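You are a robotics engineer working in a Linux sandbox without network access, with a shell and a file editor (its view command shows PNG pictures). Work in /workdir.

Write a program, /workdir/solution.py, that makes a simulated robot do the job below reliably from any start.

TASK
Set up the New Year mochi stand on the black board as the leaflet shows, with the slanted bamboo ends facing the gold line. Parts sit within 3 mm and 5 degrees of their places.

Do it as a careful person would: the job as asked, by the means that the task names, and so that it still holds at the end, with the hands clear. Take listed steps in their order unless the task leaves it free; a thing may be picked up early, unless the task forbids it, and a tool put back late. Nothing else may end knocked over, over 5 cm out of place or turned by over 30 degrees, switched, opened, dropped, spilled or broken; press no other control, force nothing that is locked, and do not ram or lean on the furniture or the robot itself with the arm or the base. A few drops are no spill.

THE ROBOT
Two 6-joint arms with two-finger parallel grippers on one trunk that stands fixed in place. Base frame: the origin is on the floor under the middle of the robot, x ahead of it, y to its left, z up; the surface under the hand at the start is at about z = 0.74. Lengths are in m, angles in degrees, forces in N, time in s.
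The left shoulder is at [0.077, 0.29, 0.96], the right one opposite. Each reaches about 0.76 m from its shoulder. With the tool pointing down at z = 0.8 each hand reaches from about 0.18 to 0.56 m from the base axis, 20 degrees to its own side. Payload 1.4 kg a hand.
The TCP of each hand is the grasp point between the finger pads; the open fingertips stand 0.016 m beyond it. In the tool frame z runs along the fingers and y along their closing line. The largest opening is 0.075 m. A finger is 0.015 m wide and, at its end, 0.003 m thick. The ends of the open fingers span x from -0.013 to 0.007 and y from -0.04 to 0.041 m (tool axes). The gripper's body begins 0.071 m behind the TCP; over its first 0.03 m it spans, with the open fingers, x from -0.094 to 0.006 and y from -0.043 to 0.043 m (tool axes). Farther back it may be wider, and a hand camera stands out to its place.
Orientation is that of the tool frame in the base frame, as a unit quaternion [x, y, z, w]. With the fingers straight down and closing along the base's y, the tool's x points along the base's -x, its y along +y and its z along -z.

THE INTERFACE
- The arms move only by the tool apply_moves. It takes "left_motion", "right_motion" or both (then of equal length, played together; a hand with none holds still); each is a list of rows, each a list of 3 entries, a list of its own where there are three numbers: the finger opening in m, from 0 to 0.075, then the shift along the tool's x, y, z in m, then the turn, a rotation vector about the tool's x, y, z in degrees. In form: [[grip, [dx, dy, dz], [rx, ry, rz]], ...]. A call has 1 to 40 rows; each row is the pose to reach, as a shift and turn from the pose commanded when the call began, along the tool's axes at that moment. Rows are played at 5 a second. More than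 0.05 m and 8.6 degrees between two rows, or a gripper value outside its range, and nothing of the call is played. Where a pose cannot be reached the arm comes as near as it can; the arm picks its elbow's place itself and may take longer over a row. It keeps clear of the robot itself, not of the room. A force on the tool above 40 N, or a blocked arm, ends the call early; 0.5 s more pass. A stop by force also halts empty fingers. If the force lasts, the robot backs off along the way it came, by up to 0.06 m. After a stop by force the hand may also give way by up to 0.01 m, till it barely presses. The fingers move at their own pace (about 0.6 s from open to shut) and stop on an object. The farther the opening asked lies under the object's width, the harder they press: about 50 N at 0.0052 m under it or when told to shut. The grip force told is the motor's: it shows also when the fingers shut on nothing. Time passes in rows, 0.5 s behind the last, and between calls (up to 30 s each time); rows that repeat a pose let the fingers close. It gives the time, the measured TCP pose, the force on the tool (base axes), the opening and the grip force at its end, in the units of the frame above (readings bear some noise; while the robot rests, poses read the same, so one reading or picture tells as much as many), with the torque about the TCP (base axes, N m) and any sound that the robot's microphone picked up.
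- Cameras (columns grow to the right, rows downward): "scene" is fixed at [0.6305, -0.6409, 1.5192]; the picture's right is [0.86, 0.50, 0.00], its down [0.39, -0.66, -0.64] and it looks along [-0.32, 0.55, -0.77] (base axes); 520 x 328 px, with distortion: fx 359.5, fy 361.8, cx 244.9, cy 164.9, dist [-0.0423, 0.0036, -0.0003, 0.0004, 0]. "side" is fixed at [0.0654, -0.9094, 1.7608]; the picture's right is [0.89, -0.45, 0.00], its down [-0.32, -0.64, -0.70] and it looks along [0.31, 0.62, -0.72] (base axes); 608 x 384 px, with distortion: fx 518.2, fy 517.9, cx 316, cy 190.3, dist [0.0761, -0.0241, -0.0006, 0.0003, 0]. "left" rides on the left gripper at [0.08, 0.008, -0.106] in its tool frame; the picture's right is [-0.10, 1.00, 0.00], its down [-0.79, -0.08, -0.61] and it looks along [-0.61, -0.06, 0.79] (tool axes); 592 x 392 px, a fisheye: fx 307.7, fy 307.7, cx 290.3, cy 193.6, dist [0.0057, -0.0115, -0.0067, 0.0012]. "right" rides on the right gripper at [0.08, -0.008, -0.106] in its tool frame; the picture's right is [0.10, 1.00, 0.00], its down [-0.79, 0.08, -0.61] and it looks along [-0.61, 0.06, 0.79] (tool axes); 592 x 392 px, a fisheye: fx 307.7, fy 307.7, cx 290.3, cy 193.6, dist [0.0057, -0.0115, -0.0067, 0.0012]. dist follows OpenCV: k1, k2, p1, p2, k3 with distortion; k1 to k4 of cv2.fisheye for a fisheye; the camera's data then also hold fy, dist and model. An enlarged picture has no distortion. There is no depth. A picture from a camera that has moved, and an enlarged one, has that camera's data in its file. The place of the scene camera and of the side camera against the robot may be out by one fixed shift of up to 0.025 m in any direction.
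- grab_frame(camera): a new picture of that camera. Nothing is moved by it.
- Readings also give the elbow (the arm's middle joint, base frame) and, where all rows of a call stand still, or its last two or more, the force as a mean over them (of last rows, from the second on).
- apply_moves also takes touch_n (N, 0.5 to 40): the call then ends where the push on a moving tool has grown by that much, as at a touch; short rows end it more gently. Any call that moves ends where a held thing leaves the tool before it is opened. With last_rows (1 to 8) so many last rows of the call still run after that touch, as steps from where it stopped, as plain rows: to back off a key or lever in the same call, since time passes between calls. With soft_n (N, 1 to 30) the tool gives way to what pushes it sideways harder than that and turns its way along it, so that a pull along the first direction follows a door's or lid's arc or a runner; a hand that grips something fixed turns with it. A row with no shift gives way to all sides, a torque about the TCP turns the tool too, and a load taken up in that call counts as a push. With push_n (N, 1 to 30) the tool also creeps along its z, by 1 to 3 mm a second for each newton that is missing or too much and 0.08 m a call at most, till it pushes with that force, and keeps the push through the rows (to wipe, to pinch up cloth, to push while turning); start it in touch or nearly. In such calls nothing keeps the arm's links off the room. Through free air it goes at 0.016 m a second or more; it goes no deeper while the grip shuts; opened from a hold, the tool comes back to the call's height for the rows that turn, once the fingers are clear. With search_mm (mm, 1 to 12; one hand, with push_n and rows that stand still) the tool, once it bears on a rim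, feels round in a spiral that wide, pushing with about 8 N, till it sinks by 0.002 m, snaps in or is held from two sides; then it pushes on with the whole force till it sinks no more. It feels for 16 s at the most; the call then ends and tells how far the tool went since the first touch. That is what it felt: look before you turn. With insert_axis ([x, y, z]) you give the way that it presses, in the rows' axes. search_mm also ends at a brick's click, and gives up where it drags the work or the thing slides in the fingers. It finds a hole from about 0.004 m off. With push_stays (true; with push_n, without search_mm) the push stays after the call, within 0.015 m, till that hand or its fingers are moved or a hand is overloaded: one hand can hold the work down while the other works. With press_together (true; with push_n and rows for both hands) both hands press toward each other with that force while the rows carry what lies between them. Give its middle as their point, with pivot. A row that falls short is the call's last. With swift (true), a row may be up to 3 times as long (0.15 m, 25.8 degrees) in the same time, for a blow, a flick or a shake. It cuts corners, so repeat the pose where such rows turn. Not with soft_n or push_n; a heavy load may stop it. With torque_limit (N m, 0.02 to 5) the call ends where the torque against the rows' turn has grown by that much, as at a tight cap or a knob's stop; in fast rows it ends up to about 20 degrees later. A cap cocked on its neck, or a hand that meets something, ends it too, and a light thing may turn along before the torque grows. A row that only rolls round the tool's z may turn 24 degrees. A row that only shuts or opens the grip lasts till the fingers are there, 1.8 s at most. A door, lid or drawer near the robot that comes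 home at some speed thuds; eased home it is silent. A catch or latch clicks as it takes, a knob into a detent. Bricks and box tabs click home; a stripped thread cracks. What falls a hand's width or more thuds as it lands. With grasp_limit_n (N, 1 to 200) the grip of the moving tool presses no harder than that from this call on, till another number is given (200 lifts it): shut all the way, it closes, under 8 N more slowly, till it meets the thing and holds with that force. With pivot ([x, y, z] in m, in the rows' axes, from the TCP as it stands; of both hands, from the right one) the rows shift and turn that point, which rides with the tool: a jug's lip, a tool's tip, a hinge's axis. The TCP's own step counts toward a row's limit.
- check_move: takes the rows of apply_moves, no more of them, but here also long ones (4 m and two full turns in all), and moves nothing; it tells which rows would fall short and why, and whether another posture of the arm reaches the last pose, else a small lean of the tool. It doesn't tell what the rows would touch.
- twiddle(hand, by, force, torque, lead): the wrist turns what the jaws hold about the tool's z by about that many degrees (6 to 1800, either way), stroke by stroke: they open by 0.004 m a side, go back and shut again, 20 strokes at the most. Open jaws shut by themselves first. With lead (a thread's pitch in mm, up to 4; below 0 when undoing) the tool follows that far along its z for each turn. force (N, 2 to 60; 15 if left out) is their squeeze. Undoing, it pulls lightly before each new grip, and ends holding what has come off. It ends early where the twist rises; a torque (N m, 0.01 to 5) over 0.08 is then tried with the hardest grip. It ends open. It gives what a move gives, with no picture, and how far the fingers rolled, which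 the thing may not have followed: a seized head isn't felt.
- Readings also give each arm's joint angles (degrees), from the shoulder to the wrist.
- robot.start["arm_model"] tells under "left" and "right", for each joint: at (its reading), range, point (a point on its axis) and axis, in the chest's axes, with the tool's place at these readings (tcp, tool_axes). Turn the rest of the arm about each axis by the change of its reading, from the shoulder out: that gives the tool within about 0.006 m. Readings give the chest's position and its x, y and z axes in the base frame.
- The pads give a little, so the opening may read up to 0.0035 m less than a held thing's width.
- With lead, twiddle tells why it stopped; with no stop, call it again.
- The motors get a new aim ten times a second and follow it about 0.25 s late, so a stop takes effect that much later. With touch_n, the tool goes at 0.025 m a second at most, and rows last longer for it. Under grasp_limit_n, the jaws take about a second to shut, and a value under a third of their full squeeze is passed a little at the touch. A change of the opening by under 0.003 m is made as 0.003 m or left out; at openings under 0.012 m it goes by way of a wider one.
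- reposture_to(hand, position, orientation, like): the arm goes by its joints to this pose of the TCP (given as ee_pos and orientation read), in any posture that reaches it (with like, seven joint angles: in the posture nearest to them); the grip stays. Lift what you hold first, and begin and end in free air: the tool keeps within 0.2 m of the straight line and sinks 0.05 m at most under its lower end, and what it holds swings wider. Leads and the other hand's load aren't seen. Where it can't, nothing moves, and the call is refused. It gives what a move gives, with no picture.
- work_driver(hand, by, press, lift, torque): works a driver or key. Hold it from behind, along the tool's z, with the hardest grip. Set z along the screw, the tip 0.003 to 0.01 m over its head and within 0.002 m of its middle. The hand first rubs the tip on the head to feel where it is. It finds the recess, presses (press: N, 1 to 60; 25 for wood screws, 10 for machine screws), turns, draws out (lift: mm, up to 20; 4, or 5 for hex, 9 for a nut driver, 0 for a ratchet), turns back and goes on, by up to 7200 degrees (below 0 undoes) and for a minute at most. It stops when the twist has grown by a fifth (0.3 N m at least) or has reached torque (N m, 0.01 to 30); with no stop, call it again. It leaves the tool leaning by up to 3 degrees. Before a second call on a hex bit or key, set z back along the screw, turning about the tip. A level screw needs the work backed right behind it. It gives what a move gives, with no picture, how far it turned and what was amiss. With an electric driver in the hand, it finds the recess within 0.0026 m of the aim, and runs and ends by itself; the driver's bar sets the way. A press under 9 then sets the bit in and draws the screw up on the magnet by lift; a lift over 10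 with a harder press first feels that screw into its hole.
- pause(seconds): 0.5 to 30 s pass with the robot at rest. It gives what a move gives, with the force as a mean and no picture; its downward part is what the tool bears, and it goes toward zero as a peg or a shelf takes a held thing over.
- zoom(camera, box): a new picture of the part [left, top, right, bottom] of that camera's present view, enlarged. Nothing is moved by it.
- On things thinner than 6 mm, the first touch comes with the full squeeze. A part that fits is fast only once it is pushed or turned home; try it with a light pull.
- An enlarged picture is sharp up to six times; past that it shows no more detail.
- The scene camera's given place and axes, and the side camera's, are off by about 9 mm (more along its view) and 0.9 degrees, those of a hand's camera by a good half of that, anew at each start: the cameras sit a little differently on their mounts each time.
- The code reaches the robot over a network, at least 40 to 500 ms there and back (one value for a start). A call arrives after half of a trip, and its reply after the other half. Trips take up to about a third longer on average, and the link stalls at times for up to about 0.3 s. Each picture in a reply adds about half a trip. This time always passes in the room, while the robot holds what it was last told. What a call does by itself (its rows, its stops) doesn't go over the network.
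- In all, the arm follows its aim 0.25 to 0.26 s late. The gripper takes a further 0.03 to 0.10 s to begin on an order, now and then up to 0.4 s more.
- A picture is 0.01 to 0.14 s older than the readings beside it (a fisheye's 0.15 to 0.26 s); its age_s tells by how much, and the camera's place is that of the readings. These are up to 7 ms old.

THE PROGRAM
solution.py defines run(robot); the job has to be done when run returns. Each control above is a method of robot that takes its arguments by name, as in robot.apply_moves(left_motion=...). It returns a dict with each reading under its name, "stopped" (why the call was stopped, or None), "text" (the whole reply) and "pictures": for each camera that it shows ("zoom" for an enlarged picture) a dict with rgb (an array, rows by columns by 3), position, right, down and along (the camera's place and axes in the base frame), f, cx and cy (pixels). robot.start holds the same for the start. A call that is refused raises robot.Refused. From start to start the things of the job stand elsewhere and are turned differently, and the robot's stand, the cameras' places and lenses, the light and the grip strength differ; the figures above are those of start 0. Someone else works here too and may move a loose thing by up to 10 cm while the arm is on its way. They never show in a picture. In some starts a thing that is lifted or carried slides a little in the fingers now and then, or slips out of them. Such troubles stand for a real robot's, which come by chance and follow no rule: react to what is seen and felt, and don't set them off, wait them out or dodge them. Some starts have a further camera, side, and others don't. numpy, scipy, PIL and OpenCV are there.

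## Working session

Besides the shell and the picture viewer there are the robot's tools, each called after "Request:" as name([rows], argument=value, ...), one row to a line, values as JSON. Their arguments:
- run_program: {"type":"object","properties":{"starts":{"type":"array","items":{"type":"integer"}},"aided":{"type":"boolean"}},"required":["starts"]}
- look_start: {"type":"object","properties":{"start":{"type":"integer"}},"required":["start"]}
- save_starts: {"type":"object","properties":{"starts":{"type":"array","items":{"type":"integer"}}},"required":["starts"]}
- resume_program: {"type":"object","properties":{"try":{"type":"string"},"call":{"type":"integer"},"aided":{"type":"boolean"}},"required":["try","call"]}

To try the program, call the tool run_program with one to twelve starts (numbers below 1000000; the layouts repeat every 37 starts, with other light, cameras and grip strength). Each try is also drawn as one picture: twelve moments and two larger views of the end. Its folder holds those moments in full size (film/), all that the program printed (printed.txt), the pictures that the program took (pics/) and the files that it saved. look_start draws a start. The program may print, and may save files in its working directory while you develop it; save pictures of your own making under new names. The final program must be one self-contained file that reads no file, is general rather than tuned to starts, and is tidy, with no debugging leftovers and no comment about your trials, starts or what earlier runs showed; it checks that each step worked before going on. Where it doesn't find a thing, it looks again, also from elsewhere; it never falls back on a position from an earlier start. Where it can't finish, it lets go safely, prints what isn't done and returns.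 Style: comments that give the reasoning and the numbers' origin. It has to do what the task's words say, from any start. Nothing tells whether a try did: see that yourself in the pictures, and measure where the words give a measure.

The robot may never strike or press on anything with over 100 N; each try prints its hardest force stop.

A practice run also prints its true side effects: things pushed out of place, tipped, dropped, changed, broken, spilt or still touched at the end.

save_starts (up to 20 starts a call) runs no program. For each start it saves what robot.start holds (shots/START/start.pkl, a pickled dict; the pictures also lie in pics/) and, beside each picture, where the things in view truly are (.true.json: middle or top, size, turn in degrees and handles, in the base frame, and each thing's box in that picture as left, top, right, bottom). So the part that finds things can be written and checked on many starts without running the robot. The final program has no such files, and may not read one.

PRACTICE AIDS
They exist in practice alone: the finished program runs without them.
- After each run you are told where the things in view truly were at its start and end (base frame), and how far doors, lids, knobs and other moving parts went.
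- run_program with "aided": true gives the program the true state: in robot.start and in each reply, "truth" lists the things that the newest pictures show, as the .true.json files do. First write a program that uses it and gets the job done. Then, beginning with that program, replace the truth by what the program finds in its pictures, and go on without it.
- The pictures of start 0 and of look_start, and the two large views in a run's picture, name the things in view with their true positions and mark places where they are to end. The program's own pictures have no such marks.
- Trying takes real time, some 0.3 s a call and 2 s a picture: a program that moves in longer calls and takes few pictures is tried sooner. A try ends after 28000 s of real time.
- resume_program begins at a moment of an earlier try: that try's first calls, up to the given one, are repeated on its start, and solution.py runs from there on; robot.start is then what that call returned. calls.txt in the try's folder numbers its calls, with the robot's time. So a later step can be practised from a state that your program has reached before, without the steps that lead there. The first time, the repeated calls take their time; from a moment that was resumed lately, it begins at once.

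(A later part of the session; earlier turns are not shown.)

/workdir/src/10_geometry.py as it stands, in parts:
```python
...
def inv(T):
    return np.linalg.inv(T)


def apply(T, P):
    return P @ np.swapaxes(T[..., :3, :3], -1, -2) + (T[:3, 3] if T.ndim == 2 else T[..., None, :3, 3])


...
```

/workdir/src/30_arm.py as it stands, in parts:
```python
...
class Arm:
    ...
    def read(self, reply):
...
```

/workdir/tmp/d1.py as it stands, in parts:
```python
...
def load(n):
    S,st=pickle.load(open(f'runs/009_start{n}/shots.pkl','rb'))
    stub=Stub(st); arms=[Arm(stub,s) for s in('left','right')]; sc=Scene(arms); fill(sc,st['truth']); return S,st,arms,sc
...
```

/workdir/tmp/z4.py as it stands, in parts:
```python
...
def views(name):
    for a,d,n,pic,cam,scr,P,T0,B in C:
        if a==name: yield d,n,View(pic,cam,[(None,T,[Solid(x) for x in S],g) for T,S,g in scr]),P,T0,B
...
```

```bash
cd /workdir; python3 - <<'E'
import pickle,re,glob,numpy as np,collections
res=collections.defaultdict(list); fin=collections.defaultdict(list)
for d in sorted(glob.glob('runs/03[3-8]_*')+glob.glob('runs/04[0-2]_*')):
    try: L=open(d+'/log.txt').read()
    except Exception: continue
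    for m in re.finditer(r'  measure ([\w ]+) @\d+ t\d+ q\S+ n\d+ \[.*?\] est-truth (\S+) (\S+) z(\S+) .*\n  MISPLACED',L.split('INSPECT')[0]):
        e=[float(m.group(i)) for i in (2,3,4)]
        if max(map(abs,e))<6: res[m.group(1)].append(e)
    if 'INSPECT' in L:
      for m in re.finditer(r'  measure ([\w ]+) @\d+ t\d+ q\S+ n\d+ \[.*?\] est-truth (\S+) (\S+) z(\S+) ',L.split('INSPECT')[1]):
        e=[float(m.group(i)) for i in (2,3,4)]
        if max(map(abs,e))<6: res['inspect '+m.group(1)].append(e)
      V,_=pickle.load(open(d+'/views.pkl','rb')); tr=[v['truth'] for v in V if v['truth']][-1]; B=[t for t in tr if t['name']=='lacquer board']
      if B:
        for t in tr:
            o=(np.array(t['centre'][:2])-B[0]['centre'][:2]+(.006,0))*1e3
            if abs(o[0])<80 and abs(o[1])<110: fin[t['name']].append((o[0],(abs(o[1])-98)*np.sign(o[1]) if 'posy' in t['name'] else o[1]))
for k,v in res.items(): print(k,len(v),np.mean(v,0).round(2),np.std(v,0).round(2))
for k,v in fin.items(): print('final',k,len(v),np.mean(v,0).round(2),np.std(v,0).round(2))
print([t for t in tr if t['name']=='lacquer board'])
E
grep -n -A22 'def board_shape' src/50_shapes.py
```

```text
pedestal 45 [ 0.28  0.06 -0.06] [0.22 0.35 0.15]
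dish 45 [0.61 0.2  0.63] [0.48 0.46 0.36]
large mochi 68 [-0.12  0.18  0.32] [0.78 0.55 0.43]
small mochi 77 [ 0.08 -0.35  0.45] [1.42 1.03 1.18]
orange 59 [ 0.57  0.46 -0.59] [0.64 0.59 0.35]
fan 105 [0.38 0.52 1.07] [0.61 0.42 0.68]
posy 84 [0.04 0.1  1.04] [0.51 0.59 0.42]
inspect pedestal 40 [0.06 0.6  0.85] [0.3  0.43 0.35]
inspect dish 40 [0.49 0.13 1.08] [0.6  0.66 0.33]
inspect large mochi 38 [0.61 0.76 0.92] [0.58 0.79 0.43]
inspect small mochi 40 [0.78 0.65 1.14] [0.61 0.84 0.43]
inspect orange 41 [0.9  0.76 0.53] [0.63 0.96 0.53]
inspect fan 93 [0.73 0.74 1.1 ] [0.66 0.61 0.75]
inspect posy 82 [0.73 0.41 1.69] [0.72 0.88 0.62]
final wooden pedestal 40 [0.02 0.08] [0.16 0.26]
final offering dish 40 [-0.48  0.35] [0.67 0.73]
final large round mochi 40 [ 0.45 -0.05] [0.77 0.84]
final small round mochi 40 [ 0.05 -0.03] [1.18 1.08]
final little orange 40 [-0.3 -0.3] [0.98 0.81]
final paper fan 40 [65.55  0.  ] [1.26 0.  ]
final bamboo posy 80 [-0.21  0.03] [0.72 0.76]
final lacquer board 40 [6. 0.] [0. 0.]
[{'name': 'lacquer board', 'centre': [0.508, 0.005, 0.756], 'size': [0.26, 0.152, 0.032], 'yaw': -90.0, 'tilt': 0, 'foot_top_z': [0.74, 0.772]}]
27:def board_shape():
28-    """The origin is the middle of the red block, on the board's top face."""
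29-    slab = cuboid((-70, 82), (-130, 130), (-22, 0))
30-    block = Solid(MM * np.vstack([square(22.2, 0), square(22.2, 8.6), square(21, 10)]))
31-    gold = [figure(circle(r, 0.5, y=y), WARM, 3, hollow=r < 22) for y in (-98, 98) for r in (24.1, 19.9)]
32-    gold += [figure(rectangle((-64.1, -59.7), (-122.2, 122.2), 0.5), WARM, 4)]
33-    gold += [figure(rectangle((62, 70.2), y, 0.5), WARM) for y in ((7.6, 20.1), (-20.1, -7.6))]
34-    return Shape([slab, block], gold, [(block, RED), (slab, COOL)], 3)
35-
36-
37-def pedestal_shape():
38-    section = (28, 0), (28, 48), (24.4, 48), (23.05, 47.2), (23.05, 0)
39-    walls = [Solid(MM * wall) for wall in quarters([(x, s * x, z) for s in (1, -1) for x, z in section])]
40-    marks = [figure(square(28, 48), LIGHT), figure(square(23.05, 47.2), LIGHT, hollow=True)]
41-    marks += [figure(dot, RED, 1.5) for dot in quarters(ellipse([28.2, 0, 24], [0, 9.1, 0], [0, 0, 9.1]))]
42-    marks += [stroke(a, b, a * [1, 1, 0], ANY) for a, b in quarters([(28, 28, 2), (28, 28, 46)])]
43-    return Shape(walls, marks)
44-
45-
46-def dish_shape():
47-    outer, inner = octagon(52, 36.4, 26), octagon(48.7, 33.95, 26)
48-    walls = [Solid(MM * np.array([(x, y, z) for x, y, _ in (outer[i - 1], outer[i], inner[i - 1], inner[i])
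49-                                  for z in (8.2, 26)])) for i in range(8)]
```

```bash
cd /workdir; cat > solution.py <<'E'
import numpy as np
from scipy.spatial.transform import Rotation as Ro
def run(robot):
    def g(o,n=1,d=(0,0,0),**k):
        r=robot.apply_moves(right_motion=[[max(o,0)/1e3,[float(x)*min(1,(i+1)/max(n-2,1)) for x in d],[0,0,0]] for i in range(n)],**k)
        print('%.1f/%.1f%s'%(r['right_gripper_width']*1e3,r['right_grasp_force'],'!'*bool(r['stopped'])),end=' ')
    up=Ro.from_quat(robot.start['right_orientation']).inv().apply([0,0,.03])
    for i in range(9):
        g(62,1,grasp_limit_n=1); g(0,10); g(0,4,grasp_limit_n=2); g(0,2)
        if i%3==0: g(0,5,up); g(0,6,-up)
        g(71,1,grasp_limit_n=50); print()
E
```

```text
(no output)
```

Request:
resume_program(try="042_start226", call=79)

```text
start 226: the program ran to its end; ended at 259 s after 51 calls; force stops 0; side effects: none; picture: runs/055_start226/film.png
truly, at the start (base frame, m): wooden pedestal middle [0.339, 0.121, 0.764], turned 131.0 degrees; offering dish middle [0.563, 0.184, 0.753], turned 42.0 degrees; large round mochi middle [0.378, -0.321, 0.751], turned -11.0 degrees; small round mochi middle [0.317, -0.033, 0.749], turned -17.0 degrees; little orange middle [0.487, -0.447, 0.752], turned -113.0 degrees; paper fan middle [0.486, -0.358, 0.827], turned -55.0 degrees; bamboo posy middle [0.436, 0.199, 0.791], turned 154.0 degrees; bamboo posy middle [0.36, -0.456, 0.791], turned -20.0 degrees; thumb nut middle [0.352, 0.535, 0.749], turned 90.0 degrees; wooden pusher middle [0.442, 0.515, 0.768], turned 90.0 degrees; thumb nut middle [0.352, 0.615, 0.749], turned 90.0 degrees; wooden pusher middle [0.442, 0.6, 0.768], turned 90.0 degrees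; lacquer board middle [0.458, -0.095, 0.756], turned -90.0 degrees; stone holder middle [0.487, -0.357, 0.757], turned -55.0 degrees; wooden pusher middle [0.522, 0.565, 0.768], turned 90.0 degrees; mochi stand leaflet middle [0.717, -0.127, 0.873], turned -95.0 degrees
truly, at the end (base frame, m): wooden pedestal middle [0.452, -0.095, 0.786], turned 90.0 degrees; offering dish middle [0.451, -0.095, 0.815], turned 0.0 degrees; large round mochi middle [0.375, -0.32, 0.751], turned -9.0 degrees; small round mochi middle [0.317, -0.033, 0.749], turned -17.0 degrees; little orange middle [0.487, -0.447, 0.752], turned -113.0 degrees; paper fan middle [0.486, -0.358, 0.827], turned -55.0 degrees; bamboo posy middle [0.436, 0.199, 0.791], turned 154.0 degrees; bamboo posy middle [0.36, -0.456, 0.791], turned -20.0 degrees; stone holder middle [0.487, -0.357, 0.757], turned -55.0 degrees; lacquer board middle [0.458, -0.095, 0.756], turned -90.0 degrees; thumb nut middle [0.352, 0.535, 0.749], turned 90.0 degrees; thumb nut middle [0.352, 0.615, 0.749], turned 90.0 degrees; wooden pusher middle [0.442, 0.515, 0.768], turned 90.0 degrees; wooden pusher middle [0.442, 0.6, 0.768], turned 90.0 degrees; mochi stand leaflet middle [0.717, -0.127, 0.873], turned -95.0 degrees; wooden pusher middle [0.522, 0.565, 0.768], turned 90.0 degrees
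62.3/0.0 50.5/2.6 50.5/2.9 50.5/2.3 50.5/3.1 50.5/2.3 71.4/0.1 
61.6/0.0 50.2/3.1 50.2/2.4 50.2/2.8 71.4/0.1 
61.2/0.1 53.6/0.8 53.6/1.2 53.6/1.0 70.7/0.1 
60.4/0.1 52.8/1.3 52.8/1.4 52.8/1.3 52.8/1.2 52.8/1.4 71.1/0.1 
60.8/0.1 53.2/1.5 53.2/1.7 53.2/1.3 71.1/0.1 
61.2/0.1 53.6/1.7 53.6/1.5 53.6/1.5 71.4/0.2 
61.6/0.0 50.5/2.4 50.5/2.3 50.5/2.5 50.5/2.7 50.5/2.4 70.7/0.2 
60.8/0.0 52.8/1.1 52.8/1.6 52.8/1.5 71.1/0.1 
61.2/0.0 50.2/2.9 50.2/2.9 50.2/3.2 71.1/0.1
```

```bash
cd /workdir && wc -l src/*.py && cat src/90_job.py
```

```text
   196 src/10_geometry.py
    75 src/20_kinematics.py
   223 src/30_arm.py
   288 src/40_vision.py
   287 src/50_shapes.py
    45 src/60_calibration.py
   396 src/70_planning.py
   176 src/80_eyes.py
   561 src/90_job.py
  2247 total


# ---------------------------------------------------------------- the job

# Poses of the tool as (ahead, outward, height, heading inward, lean), well above all that stands on the table.
PARK = 0.22, 0.52, 0.99, -50, 0
FIRST_TOUR = (0.30, 0.44, 0.99, -10, 5), (0.36, 0.38, 1.0, 0, 27), (0.36, 0.12, 1.0, 15, 27), (0.31, 0.16, 0.99, 10, 5)
SECOND_TOUR = ((0.26, 0.30, 0.98, 25, -5), (0.38, 0.24, 1.02, -30, 25),
               (0.38, 0.42, 1.02, 35, 25), (0.27, 0.05, 0.98, -15, 0))
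LET_GO = 3 * MM  # over its place, for a part that needs no pushing in: the arm's corrections must not drag it


def lookout(arm, ahead, outward, height, heading, lean):
    R = turn(2, arm.kin.sign * heading * DEG) @ turn(1, -lean * DEG) @ FINGERS_DOWN
    return pose(R, (ahead, -arm.kin.sign * outward, height))


def tolerances(x, y, z, degrees):
    return np.array([x * MM, y * MM, z * MM] + [degrees * DEG] * 3)


class Job:
    def __init__(self, robot):
        self.arms = [Arm(robot, side) for side in ("left", "right")]
        self.scene = Scene(self.arms)
        self.eyes = Eyes(robot, self.scene)
        self.troubles = Trouble, robot.Refused
        self.setbacks = 0  # since a part was last taken up

    # Getting about

    def move(self, arm, motion, *arguments):
        """Runs a motion, and checks the loads. A soft one that settles in the grip stops the arm as if it were lost;
        if it is still there, the motion goes on."""
        for _ in range(3):
            stopped = motion(*arguments)
            self.scene.carry_loads()
            loosened = "left the tool" in (stopped or "")
            if arm.load and (loosened or 0 < arm.grip > arm.width - SOFT_STEP / 2):
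                arm.follow_load()
            for hand in self.arms:
                if hand.load and not hand.feels_load():
                    raise Lost(hand.load, "has slipped out of the fingers")
                if hand.load and abs(hand.width - hand.closed_to) > 5 * MM:
                    self.find_load(hand)
                    raise Trouble(f"the {hand.load.name} has slid far in the fingers")
            if not stopped:
                return
            if not loosened:
                break
        raise Trouble(f"the {arm.side} arm: {stopped}")

    def go(self, arm, *tools):
        """Goes to the first of these poses to which there is a clear way."""
        def travel():
            way = next(filter(None, (self.scene.way(arm, arm.joints_for(T)) for T in tools)), None)
            return arm.travel(*way) if way else "no clear way"

        if arm.astray:
            arm.reposture(arm.tool())
        arm.drift = np.eye(4)
        self.move(arm, travel)

    def go_to_look(self, arm, *tools):
        arm.grip = arm.grip if arm.load else OPEN
        self.go(arm, *tools)

    def go_to_best(self, arm, viewpoints):
        self.go_to_look(arm, *(T for _, T in sorted(viewpoints, key=lambda viewpoint: viewpoint[0])[:10]))

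    def park(self, arm):
        if np.linalg.norm(offset(arm.tool(), lookout(arm, *PARK))[:3]) > 0.03:
            self.go(arm, lookout(arm, *PARK))

    # Looking round

    def tour(self, poses):
        views = []
        for arm in self.arms:
            self.park(arm.other)
            for where in poses:
                self.go_to_look(arm, lookout(arm, *where))
                views.append(self.eyes.whole(arm))
        return views

    def survey(self):
        """Looks over the table for all that isn't known; if something stays hidden, from other places too."""
        scene, views = self.scene, []
        for poses in FIRST_TOUR, SECOND_TOUR:
            views += self.tour(poses)
            if scene.board.pose is None and not self.eyes.calibrate(views):
                continue
            if scene.leaflet.pose is None:
                self.eyes.find_leaflet(views, poses is SECOND_TOUR)
            # The plainest colours first: what is known can't be taken for something else.
            for part in sorted(scene.parts, key=lambda part: part.patch.colour is IS_DARK):
                found = part.pose is None and self.eyes.find(part, views)
                if found and part.lost and part.name == "orange":  # a closer look has to tell which way up it is
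                    part.pose, self.setbacks = found.pose, self.setbacks + 1
                elif found:
                    self.note(part, found.pose)
            if all(thing.pose is not None for thing in (scene.leaflet, *scene.parts)):
                return
        for thing in scene.board, scene.due():
            if thing.pose is None:
                self.setbacks += 2
                raise Trouble(f"the {thing.name} is nowhere to be seen")

    def note(self, part, T):
        hand = self.scene.hand_with(part)
        # The fan's faces look alike. The upper one counts as its front where it lies, the nearer one where it stands.
        if part is self.scene.fan and (T[2, 0] > 0.9 or not hand and lean_of(T) < 15 * DEG and T[0, 0] < 0):
            T = T @ standing(0, 0, 0, np.pi)
        part.pose, part.lost = T, False
        if hand:
            hand.hold = inv(hand.tool()) @ T
        elif part is self.scene.fan and lean_of(T) < 15 * DEG and not self.scene.on_board(part):
            self.scene.holder.pose = standing(*T[:2, 3], TABLE_Z, yaw_of(T))

    def find_again(self, part):
        """Looks from above, with one hand and then the other, round the place where a lost part was last."""
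        last = apply(part.pose, part.middle)
        part.pose = None
        for arm in sorted(self.arms, key=lambda arm: arm.kin.sign * last[1]):
            self.park(arm.other)
            places = self.scene.viewpoints(arm, np.array([[*last[:2], BOARD_Z]]), 0.36)
            places = [(cost + lean_of(-T) + 20 * max(0.95 - T[2, 3], 0), T) for cost, T in places]
            if places:
                self.go_to_best(arm, places)
                view = self.eyes.whole(arm)
                found = self.eyes.find(part, [view], last)
                if found and sureness(found) > GOOD:
                    part.pose, seen = found.pose, None
                    if part.name == "orange":  # only enlarged does its leaf tell which way up it is
                        seen = self.eyes.measure(part, [view], spread(2, 2, 7, 10), part.tumbled(found.pose))
                    return self.note(part, found.pose if seen is None else seen)

    def watch(self, arm, part):
        """Brings a free hand's camera before a part: before the face of the fan, whose own hand sees it edge-on,
        and for any other held part across its own hand's line of sight."""
        points, hand = apply(part.pose, part.points[::len(part.points) // 24 + 1]), self.scene.hand_with(part)
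        facing = 3 * (part.pose[:3, 0] if part is self.scene.fan else hand.tool()[:3, 1] if hand else np.zeros(3))
        self.go_to_best(arm, [(cost + handicap - abs(unit(points.mean(0) - (T @ arm.seat())[:3, 3]) @ facing), T)
                              for distance, handicap in ((0.23, 0), (0.3, 0), (0.38, 3))
                              for cost, T in self.scene.viewpoints(arm, points, distance, [part])])

    def look(self, arms, part, spread, guesses=None, needs_board=False):
        """Measures a part from where these hands are; over the board, against the board. None if it doesn't show."""
        views = [self.eyes.whole(arm) for arm in arms]
        if self.scene.on_board(part):
            views = [view for view in views if self.eyes.see_board(view)] or ([] if needs_board else views)
        return self.eyes.measure(part, views, spread, guesses and guesses(part.pose)) if views else None

    def see_load(self, arm, watchers):
        """Measures how a hand holds its load, which may have slid down by some 16 mm and tipped between the pads.
        Tells whether it was seen."""
        part, tool, known = arm.load, arm.tool(), arm.hold
        pads, tips = pose(np.c_[np.cross(tool[:3, 1], UP), tool[:3, 1], UP], apply(tool, FINGERTIPS * 2 / 3)), [0]
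        if part is self.scene.fan:  # it lies flat between the pads, but may swing about them
            likely, tips = spread_about(tool @ arm.hold, pads, (2, 1.5, 3), (1.5, 3, 0.7)), [0, -7, 7]
        elif part.sink:  # a posy's stalks are in the hand's shadow, so it keeps its heading
            likely = spread(2, 3, 3, 0.7 if part.turns == 1 else 3)
        else:
            arm.hold = arm.first_hold
            likely = spread_about(tool @ arm.hold, pads, (1.2, 0.5, 2.5), (4, 3, 3 if part.turns == 1 else 1))
        if part.soft:
            narrowing = (arm.width + 2 * MM) / np.ptp(part.box[:, 0])  # the pads give by 2 mm
            part.shape = squashed(part.free_shape, inv(arm.hold)[:3, 1], narrowing)
        slides = np.array([pads @ pose(turn(1, tip * DEG), -drop * MM * UP) @ inv(pads)
                           for drop in (0, 8, 16) for tip in tips])
        seen = self.look(watchers, part, likely, lambda T: slides @ T, needs_board=arm in watchers)
        if seen is not None and not part.sink and watchers == [arm]:
            # A round outline tells its direction well but not its distance; that follows from its sliding only down.
            middle, expected = apply(seen, part.middle), apply(arm.tool() @ arm.first_hold, part.middle)
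            sight = middle - (arm.tool() @ arm.seat())[:3, 3]
            seen = shifted(seen, sight * ((expected - middle)[:2] @ sight[:2]) / (sight[:2] @ sight[:2]))
        self.note(part, arm.tool() @ known if seen is None else seen)
        return seen is not None

    def find_load(self, arm):
        """Measures a load that the fingers have caught by a thinner piece, as a posy by its stalks, turning it."""
        part = arm.load
        guesses = [shifted(part.pose, -drop * MM * UP) @ standing(0, 0, 0, yaw * DEG)
                   for drop in (30, 15, 45, 60) for yaw in (0, -25, 25)]
        seen = self.look([arm], part, spread(3, 5, 4, 15), lambda _: guesses)
        self.note(part, guesses[0] if seen is None else seen)
        arm.closed_to, arm.first_hold = arm.width, arm.hold

    # Taking

    def close_in(self, part, move, trusting=False):
        """Brings an open hand round a part, with a look before and after. Tells whether the part was as expected."""
        arm, planned, is_fan = move.arm, part.pose, part is self.scene.fan
        arm.grip = opening_for(move.width)
        self.go(arm, stand_off(part, part.pose, part.pose @ move.grip))
        # From afar, the heading of a posy or of the orange is easily mistaken; edge-on, the fan's can't be bettered.
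        yaws = range(0, 360, 30) if part.turns == 1 and not is_fan else [0]
        lean = 0.7 if lean_of(planned) < 4 * DEG else 5
        seen = self.look([arm], part, spread(3, 2, lean, 1.5 if is_fan else 10),
                         lambda T: [T @ standing(0, 0, 0, yaw * DEG) for yaw in yaws])
        if seen is not None:
            self.note(part, seen)
        elif self.scene.hand_with(part) or is_fan and self.scene.in_slot(planned) and not self.setbacks:
            trusting = True  # seen a moment ago; edge-on, it may not stand out
        else:
            raise Lost(part, "isn't where it was")
        if not near(part.pose, planned, 8, 8):
            return False
        self.move(arm, arm.approach, part.pose @ move.grip)
        seen = self.look([arm], part, spread(1.5, 1.5, 0.7, 1))
        if seen is not None and near(seen, part.pose, 5, 8):
            self.note(part, seen)
        elif not trusting:
            self.back_off(arm, part)
            return False
        return True

    def back_off(self, arm, part):
        """Draws the open hand off a part, as far as the arm's reach allows."""
        away = offset(stand_off(part, part.pose, arm.tool()), arm.tool())
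        tools = nudged(arm.tool(), np.linspace(1, 0.3, 8)[:, None] * away)
        self.move(arm, arm.line, tools[np.argmax(arm.room(arm.joints_for(tools)) > 0)], 0.05)

    def close_softly(self, arm, width, squeeze):
        """A mochi gives by 2 mm for each newton. Told to shut, the fingers may run 6 mm past their limit and dent it,
        so they are sent only 4 mm in, and a step farther if that makes less than the 1 N that carries it safely.
        Then they get the lowest limit, which keeps them where they are."""
        for attempt in range(3):
            arm.set_grip(width + 5 * MM, grasp_limit_n=squeeze)
            if attempt:  # they have stalled early, with their tips rubbing on what is below
                self.move(arm, arm.line, shifted(arm.tool(), 1.5 * MM * UP), 0.004)
            arm.set_grip(width - 4 * MM, 10)
            if arm.squeeze < 1:
                arm.set_grip(width - 7 * MM, 6)
            if arm.width < width - 2 * MM:
                break
        arm.follow_load(grasp_limit_n=1)

    def grasp(self, part, move):
        arm = move.arm
        arm.settle(part.pose @ move.grip, FINGERTIPS, tolerances(2.5, 2.5, 1.7, 4), 2)
        if part.soft:
            self.close_softly(arm, move.width, part.squeeze)
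        else:
            arm.set_grip(0, 10 if part.squeeze < 8 else 3, grasp_limit_n=part.squeeze)  # under 8 N they close slowly
        if not (arm.feels_load() and 0.7 * move.width - 2 * MM < arm.width < move.width + 4 * MM):
            width = arm.width
            arm.set_grip(opening_for(move.width))
            self.back_off(arm, part)
            raise Trouble(f"the fingers closed to {width / MM:.0f} mm on the {part.name}")
        # The fingers centre the part between them, and lay the fan flat.
        hold = inv(arm.tool()) @ part.pose
        if part is self.scene.fan:
            hold = pose(rotm(np.cross((hold @ move.grip)[:3, 1], (0, 1, 0)))) @ hold
        arm.hold = arm.first_hold = shifted(hold, (0, -(hold @ move.grip)[1, 3], 0))
        arm.load, arm.span, arm.closed_to = part, move.width, arm.width
        part.done, part.miss, self.setbacks = False, np.inf, 0

    def lift(self, arm):
        """A fan that leans jams in its slot and would lift the board, so it is stood up and tried with a short pull."""
        part, start, height = arm.load, arm.tool(), 0.03
        if part is self.scene.fan and self.scene.in_slot(part.pose):
            upright = standing(*part.pose[:3, 3], yaw_of(part.pose)) @ inv(arm.hold)
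            for T in upright, shifted(upright, 14 * MM * UP):
                self.move(arm, arm.line, T, 0.012)
            if (arm.tool() - start)[2, 3] < 6 * MM:
                self.move(arm, arm.line, upright, 0.012)
                self.release(arm)
                raise Trouble("the fan jams in its slot")
        elif part is self.scene.fan:
            height = 0.045
        self.move(arm, arm.line, shifted(arm.tool(), height * UP), 0.04)

    def take(self, part, direct):
        """Lifts a part; returns the move planned for it."""
        for attempt in range(5):
            move = self.scene.plan(part, direct)
            arm = move.arm
            self.park(arm.other)
            try:
                if self.close_in(part, move, trusting=attempt >= 2):  # from the grip, the hand may hide too much of it
                    self.grasp(part, move)
                    self.lift(arm)
                    return move
            except self.troubles:
                part.doubt(arm, move.grip)
                raise
        raise Lost(part, "is seen somewhere else each time")

    # Putting

    def deliver(self, part, move, direct):
        """Carries a held part to the move's goal and leaves it there. One that has slid may need a new plan."""
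        for _ in range(5):
            arm = move.arm
            self.park(arm.other)
            self.go(arm, *self.stagings(move))
            # One camera can be 4 mm wrong about the distance of a round part, and no mouth guides that into its place.
            watchers, unguided = [arm], not part.sink and self.scene.on_board(part)
            if part is self.scene.fan or unguided or not self.see_load(arm, watchers):
                self.watch(arm.other, part)
                watchers = [arm.other] if move.taker else [arm, arm.other]
                if not self.see_load(arm, watchers) and (move.sink or move.taker):
                    if part is self.scene.parts[0]:  # while the board is bare, it may have been moved
                        self.scene.board.pose = None
                    raise Trouble(f"the {part.name} or its place doesn't show as it should")
            if not near(inv(arm.hold), move.grip, 7, 6):
                move = self.scene.plan(part, direct)
            elif move.taker:
                self.hand_over(part, move)
                move = self.scene.plan(part)
            else:
                self.put(part, move, watchers)
                return self.check(part, watchers)
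        raise Trouble(f"the {part.name} doesn't get to its place")

    def stagings(self, move):
        """Poses of the tool for the end of a carry, the best first. The fan's slot is only 12 mm from the dish,
        too near for a fast arm, so the fan stops farther back or, if that is too far for the arm, higher up."""
        arm, hover = move.arm, 0 if move.taker else move.sink + HOVER
        shifts = [(0.012, 0, hover), (0, 0, hover + 0.07)] if arm.load is self.scene.fan and move.sink else []
        tools = [shifted(move.goal, shift) @ inv(arm.hold) for shift in shifts + [(0, 0, hover)]]
        tools = [T for T in tools if arm.room(arm.joints_for(T)) > 0]
        return sorted(tools, key=lambda T: -min(arm.room(arm.joints_for(T)), 14 * DEG))

    def hand_over(self, part, move):
        if not any(self.close_in(part, move.taker, trusting) for trusting in (False, True)):
            raise Trouble(f"the other hand doesn't get to the {part.name}")
        self.grasp(part, move.taker)
        self.release(move.arm)

    def put(self, part, move, watchers):
        """Lowers a held part onto or into the move's goal, and lets go once it is there."""
        arm, sink, board = move.arm, move.sink, self.scene.board
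        place = inv(board.pose) @ move.goal
        across = 0.7 if sink or self.scene.on_board(part) else 5
        tolerance = tolerances(across, across, 3 if sink else 1.7, 2)

        def goal(height):
            return shifted(board.pose @ place, height * UP)

        def tool(height):
            return goal(height) @ inv(arm.hold)

        def miss(height):
            return offset(arm.tool() @ arm.hold, goal(height))

        def press_in(T, depth, enough):
            self.move(arm, arm.press, T, depth)
            for _ in range(2):
                if miss(0)[2] > enough:
                    self.move(arm, arm.stir, tool(miss(0)[2]))
            return miss(0)[2] <= enough

        for leeway in 2, 2, 3, 5:
            for _ in range(2):
                if not near(arm.tool(), tool(sink + HOVER), 5, 4):
                    self.move(arm, arm.line, tool(sink + HOVER), 0.03)
                    self.see_load(arm, watchers)
            if sink:
                self.move(arm, arm.approach, tool(sink + 6 * MM))
                if part is not self.scene.fan:
                    if miss(sink)[2] > MM:
                        arm.settle(tool(max(miss(0)[2], sink + 3 * MM)), arm.hold[:3, 3], tolerance, 4)
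                    press_in(tool(0), 4 * MM, 1.6 * MM)
                # The fan's foot is so far from the wrist that corrections only add scatter. It enters without force,
                # in case it has missed, and goes home along the slot's far wall, which keeps it from falling that way.
                elif press_in(tool(sink - 8 * MM), 0, sink - 5.5 * MM):
                    press_in(shifted(tool(0), (3 * MM, 0, 0)), 4 * MM, 1.6 * MM)
                felt = miss(0)[2]
                self.see_load(arm, watchers)
                # The ledges in the mouths hold a part 4 mm up or more.
                arrived = max(felt, miss(0)[2]) < 2.6 * MM and np.linalg.norm(miss(0)[:2]) < 6 * MM
            else:
                self.move(arm, arm.approach, tool(LET_GO + MM))
                if miss(LET_GO)[2] > 8 * MM and not self.scene.on_board(part):  # it hangs low, and has landed
                    return self.release(arm, shifted(part.pose, -miss(0)[2] * UP))
                arm.settle(tool(LET_GO), arm.hold[:3, 3], tolerance, 4)
                arrived = np.all(np.abs(miss(LET_GO)) < leeway * tolerance)
            if arrived:
                return self.release(arm, goal(0))
        self.move(arm, arm.line, tool(sink + HOVER), 0.03)
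        raise Trouble(f"the {part.name} won't go into its place")

    def release(self, arm, T=None):
        part, arm.load = arm.load, None
        part.pose, part.shape, part.care = part.pose if T is None else T, part.free_shape, 1
        if part.sink:
            arm.relax()
        arm.set_grip(opening_for(arm.span) + 6 * MM * (part is self.scene.fan), grasp_limit_n=50)  # room for it to lean
        self.back_off(arm, part)

    def steady_fan(self):
        """The slot lets the fan lean forward or back by 3 degrees, which takes its middle 4 mm off; within a degree of
        upright it stands on its foot. A finger pushes it there in short steps, with a look before each."""
        fan, move = self.scene.fan, self.scene.steadying()
        arm, side = move.arm, np.sign(fan.pose[2, 0])
        self.park(arm.other)
        reached = self.close_in(fan, move, trusting=True)
        self.watch(arm.other, fan)
        if reached:
            arm.set_grip(move.width + 7 * MM)
            for _ in range(6):
                lean = side * fan.pose[2, 0]
                if lean < 0.5 * DEG:
                    break
                step = side * min(lean, 1.3 * DEG) * move.grip[2, 3] * fan.pose[:3, 0]
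                self.move(arm, arm.line, shifted(arm.tool(), step), 0.005)
                seen = self.look(self.arms, fan, spread(1, 1, 1.5, 1), needs_board=True)
                if seen is None:
                    break
                self.note(fan, seen)
            arm.set_grip(opening_for(move.width))
            aside = offset(fan.pose @ move.grip, arm.tool())[:3] @ fan.pose[:3, 0]
            self.move(arm, arm.line, shifted(arm.tool(), aside * fan.pose[:3, 0]), 0.01)  # both fingers off the leaf
            self.back_off(arm, fan)
        self.check(fan, self.arms)

    # Checking

    def check(self, part, watchers):
        """Measures a part that has been let go."""
        seen = self.look(watchers, part, spread(2, 1.5, 1.5, 3), needs_board=True)
        if seen is None:
            self.watch(watchers[0], part)
            seen = self.look(watchers[:1], part, spread(3, 1.5, 3, 5), needs_board=True)
        if seen is None:
            raise Lost(part, "isn't where it was let go")
        self.note(part, seen)
        if self.scene.on_board(part) and part is self.scene.due():
            part.tries, part.miss = part.tries + 1, self.scene.misplacement(part, seen)
            part.done = part.miss < part.allowance()

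    def inspect(self):
        """A last look at the stand from both sides, and a closer one at what seems amiss. Tells whether all is well."""
        scene = self.scene
        points = np.array([apply(part.pose, part.middle) for part in scene.parts])
        for arm in self.arms:
            self.park(arm)
        for arm in self.arms:
            viewpoints = scene.viewpoints(arm, points, 0.28, scene.parts)
            self.go_to_best(arm, [(cost - 2 * lean_of(-T), T) for cost, T in viewpoints
                                  if arm.kin.sign * (scene.board.pose - T @ arm.seat())[1, 3] > 0.12])
        views = [self.eyes.whole(arm) for arm in self.arms]
        for view in views:
            self.eyes.see_board(view)
        sightings = [self.eyes.measure(part, views, spread(2, 1.5, 1.5, 3)) for part in scene.parts]
        for part, seen in zip(scene.parts, sightings):
            # The fan's lean shows best from the sides, so it needs a closer look only if it didn't show.
            if not self.stays(part, seen) and (seen is None or part is not scene.fan):
                arm = self.arms[int(part.pose[1, 3] < 0)]
                self.park(arm.other)
                self.watch(arm, part)
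                seen = self.look([arm], part, spread(3, 1.5, 1.5, 5))
            if not self.stays(part, seen):
                if seen is None:
                    raise Lost(part, "is no longer in its place")
                self.note(part, seen)
                part.done, part.miss = False, scene.misplacement(part, seen)
        return scene.due() is None

    def stays(self, part, seen):
        """Whether a placed part is still in its place. Little shows of one that carries others; they speak for it."""
        covered = self.scene.topmost(part) is not part
        if seen is None:
            return covered
        margin = 1.5 if covered else 0.75 if part is self.scene.fan else 1  # a leaning fan creeps on
        return self.scene.misplacement(part, seen) < max(margin, part.allowance())

    # The whole job

    def advance(self):
        """One step toward the finished stand. Tells whether it is finished."""
        scene, due = self.scene, self.scene.due()
        held = next((arm.load for arm in self.arms if arm.load), None)
        lost = next((part for part in scene.parts if part.lost and part.pose is not None), None)
        if scene.board.pose is None:
            self.survey()
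        elif held:
            direct = held is due and self.setbacks < 2
            self.deliver(held, scene.plan(held, direct), direct)
        elif lost:
            self.find_again(lost)
        elif due is None:
            return self.inspect()
        elif due.pose is None:
            self.survey()
        else:
            try:
                self.tend(due)
            except NoGrip:
                if due.miss >= 3:
                    raise
                due.done, due.tries = True, 9  # it is in its place or close to it, and no hand can better that
        return False

    def tend(self, due):
        """Brings the part that is due toward its place, or first moves what is on it or in the way."""
        scene, part = self.scene, self.scene.topmost(due)
        if due is scene.fan and scene.tipped_in_slot() and due.tries % 4:  # every fourth time it is put in anew
            return self.steady_fan()
        try:
            move = self.take(part, part is due)
        except NoGrip:
            part = scene.hindrance(part)
            move = self.take(part, False)
        self.deliver(part, move, part is due)

    def recover(self, trouble):
        """Takes note of what a trouble tells, and draws the hands away from the table."""
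        self.setbacks += 1
        if isinstance(trouble, Lost) and not self.scene.hand_with(trouble.part):
            trouble.part.lost, trouble.part.done, trouble.part.miss = True, False, np.inf
        due = self.scene.due()
        if isinstance(trouble, NoGrip) and due:
            due.care = 0.3  # that is a degree of error in the hand's direction, twice what the calibration leaves
        if self.setbacks == 3 and due and due.miss == np.inf and not self.scene.hand_with(due):
            due.lost, due.pose = True, None  # what was taken for it may only look like it: the whole table is searched
        for arm in self.arms:
            if arm.load and not arm.feels_load():
                arm.load.lost, arm.load.shape, arm.load = True, arm.load.free_shape, None
            T = shifted(arm.tool(), 0.03 * (UP if arm.load else unit(UP - arm.tool()[:3, 2])))
            if arm.tool()[2, 3] < 0.9 and arm.room(arm.joints_for(T)) > 0:
                arm.line(T, 0.04)

    def set_down(self, arm):
        """Leaves a part that can't be placed where it is safe or, if it can't get there, on whatever is under it."""
        part = arm.load
        with contextlib.suppress(*self.troubles):
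            move = self.scene.way_out(part)
            self.go(arm, *self.stagings(move))
            self.put(part, move, [arm])
        if arm.load:
            heights = np.arange(0, 0.3, 2 * MM)
            gaps = distances(apply(part.pose, part.points) - heights[:, None, None] * UP, 0, self.scene.bodies([part]))
            arm.line(shifted(arm.tool(), -heights[np.argmax(gaps.min(1) < 0)] * UP), 0.02)
            self.release(arm)

    def work(self):
        """Does the job, or as much of it as it can, and clears the hands. Returns what isn't done."""
        finished, reason = False, "too many tries"
        for _ in range(60):
            try:
                finished = self.advance()
            except self.troubles as trouble:
                reason = str(trouble)
                with contextlib.suppress(*self.troubles):
                    self.recover(trouble)
            if finished or self.setbacks > 5:
                break
        for arm in sorted(self.arms, key=lambda arm: arm.load is not None):
            with contextlib.suppress(*self.troubles):
                if arm.load:
                    self.set_down(arm)
                self.park(arm)
        left = [part.name for part in self.scene.parts if not part.done or part.miss >= 1]
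        return [f"not in its place: {', '.join(left)}"] * bool(left) + [f"not finished: {reason}"] * (not finished)


def run(robot):
    print("; ".join(Job(robot).work()) or "The mochi stand is set up.")
```

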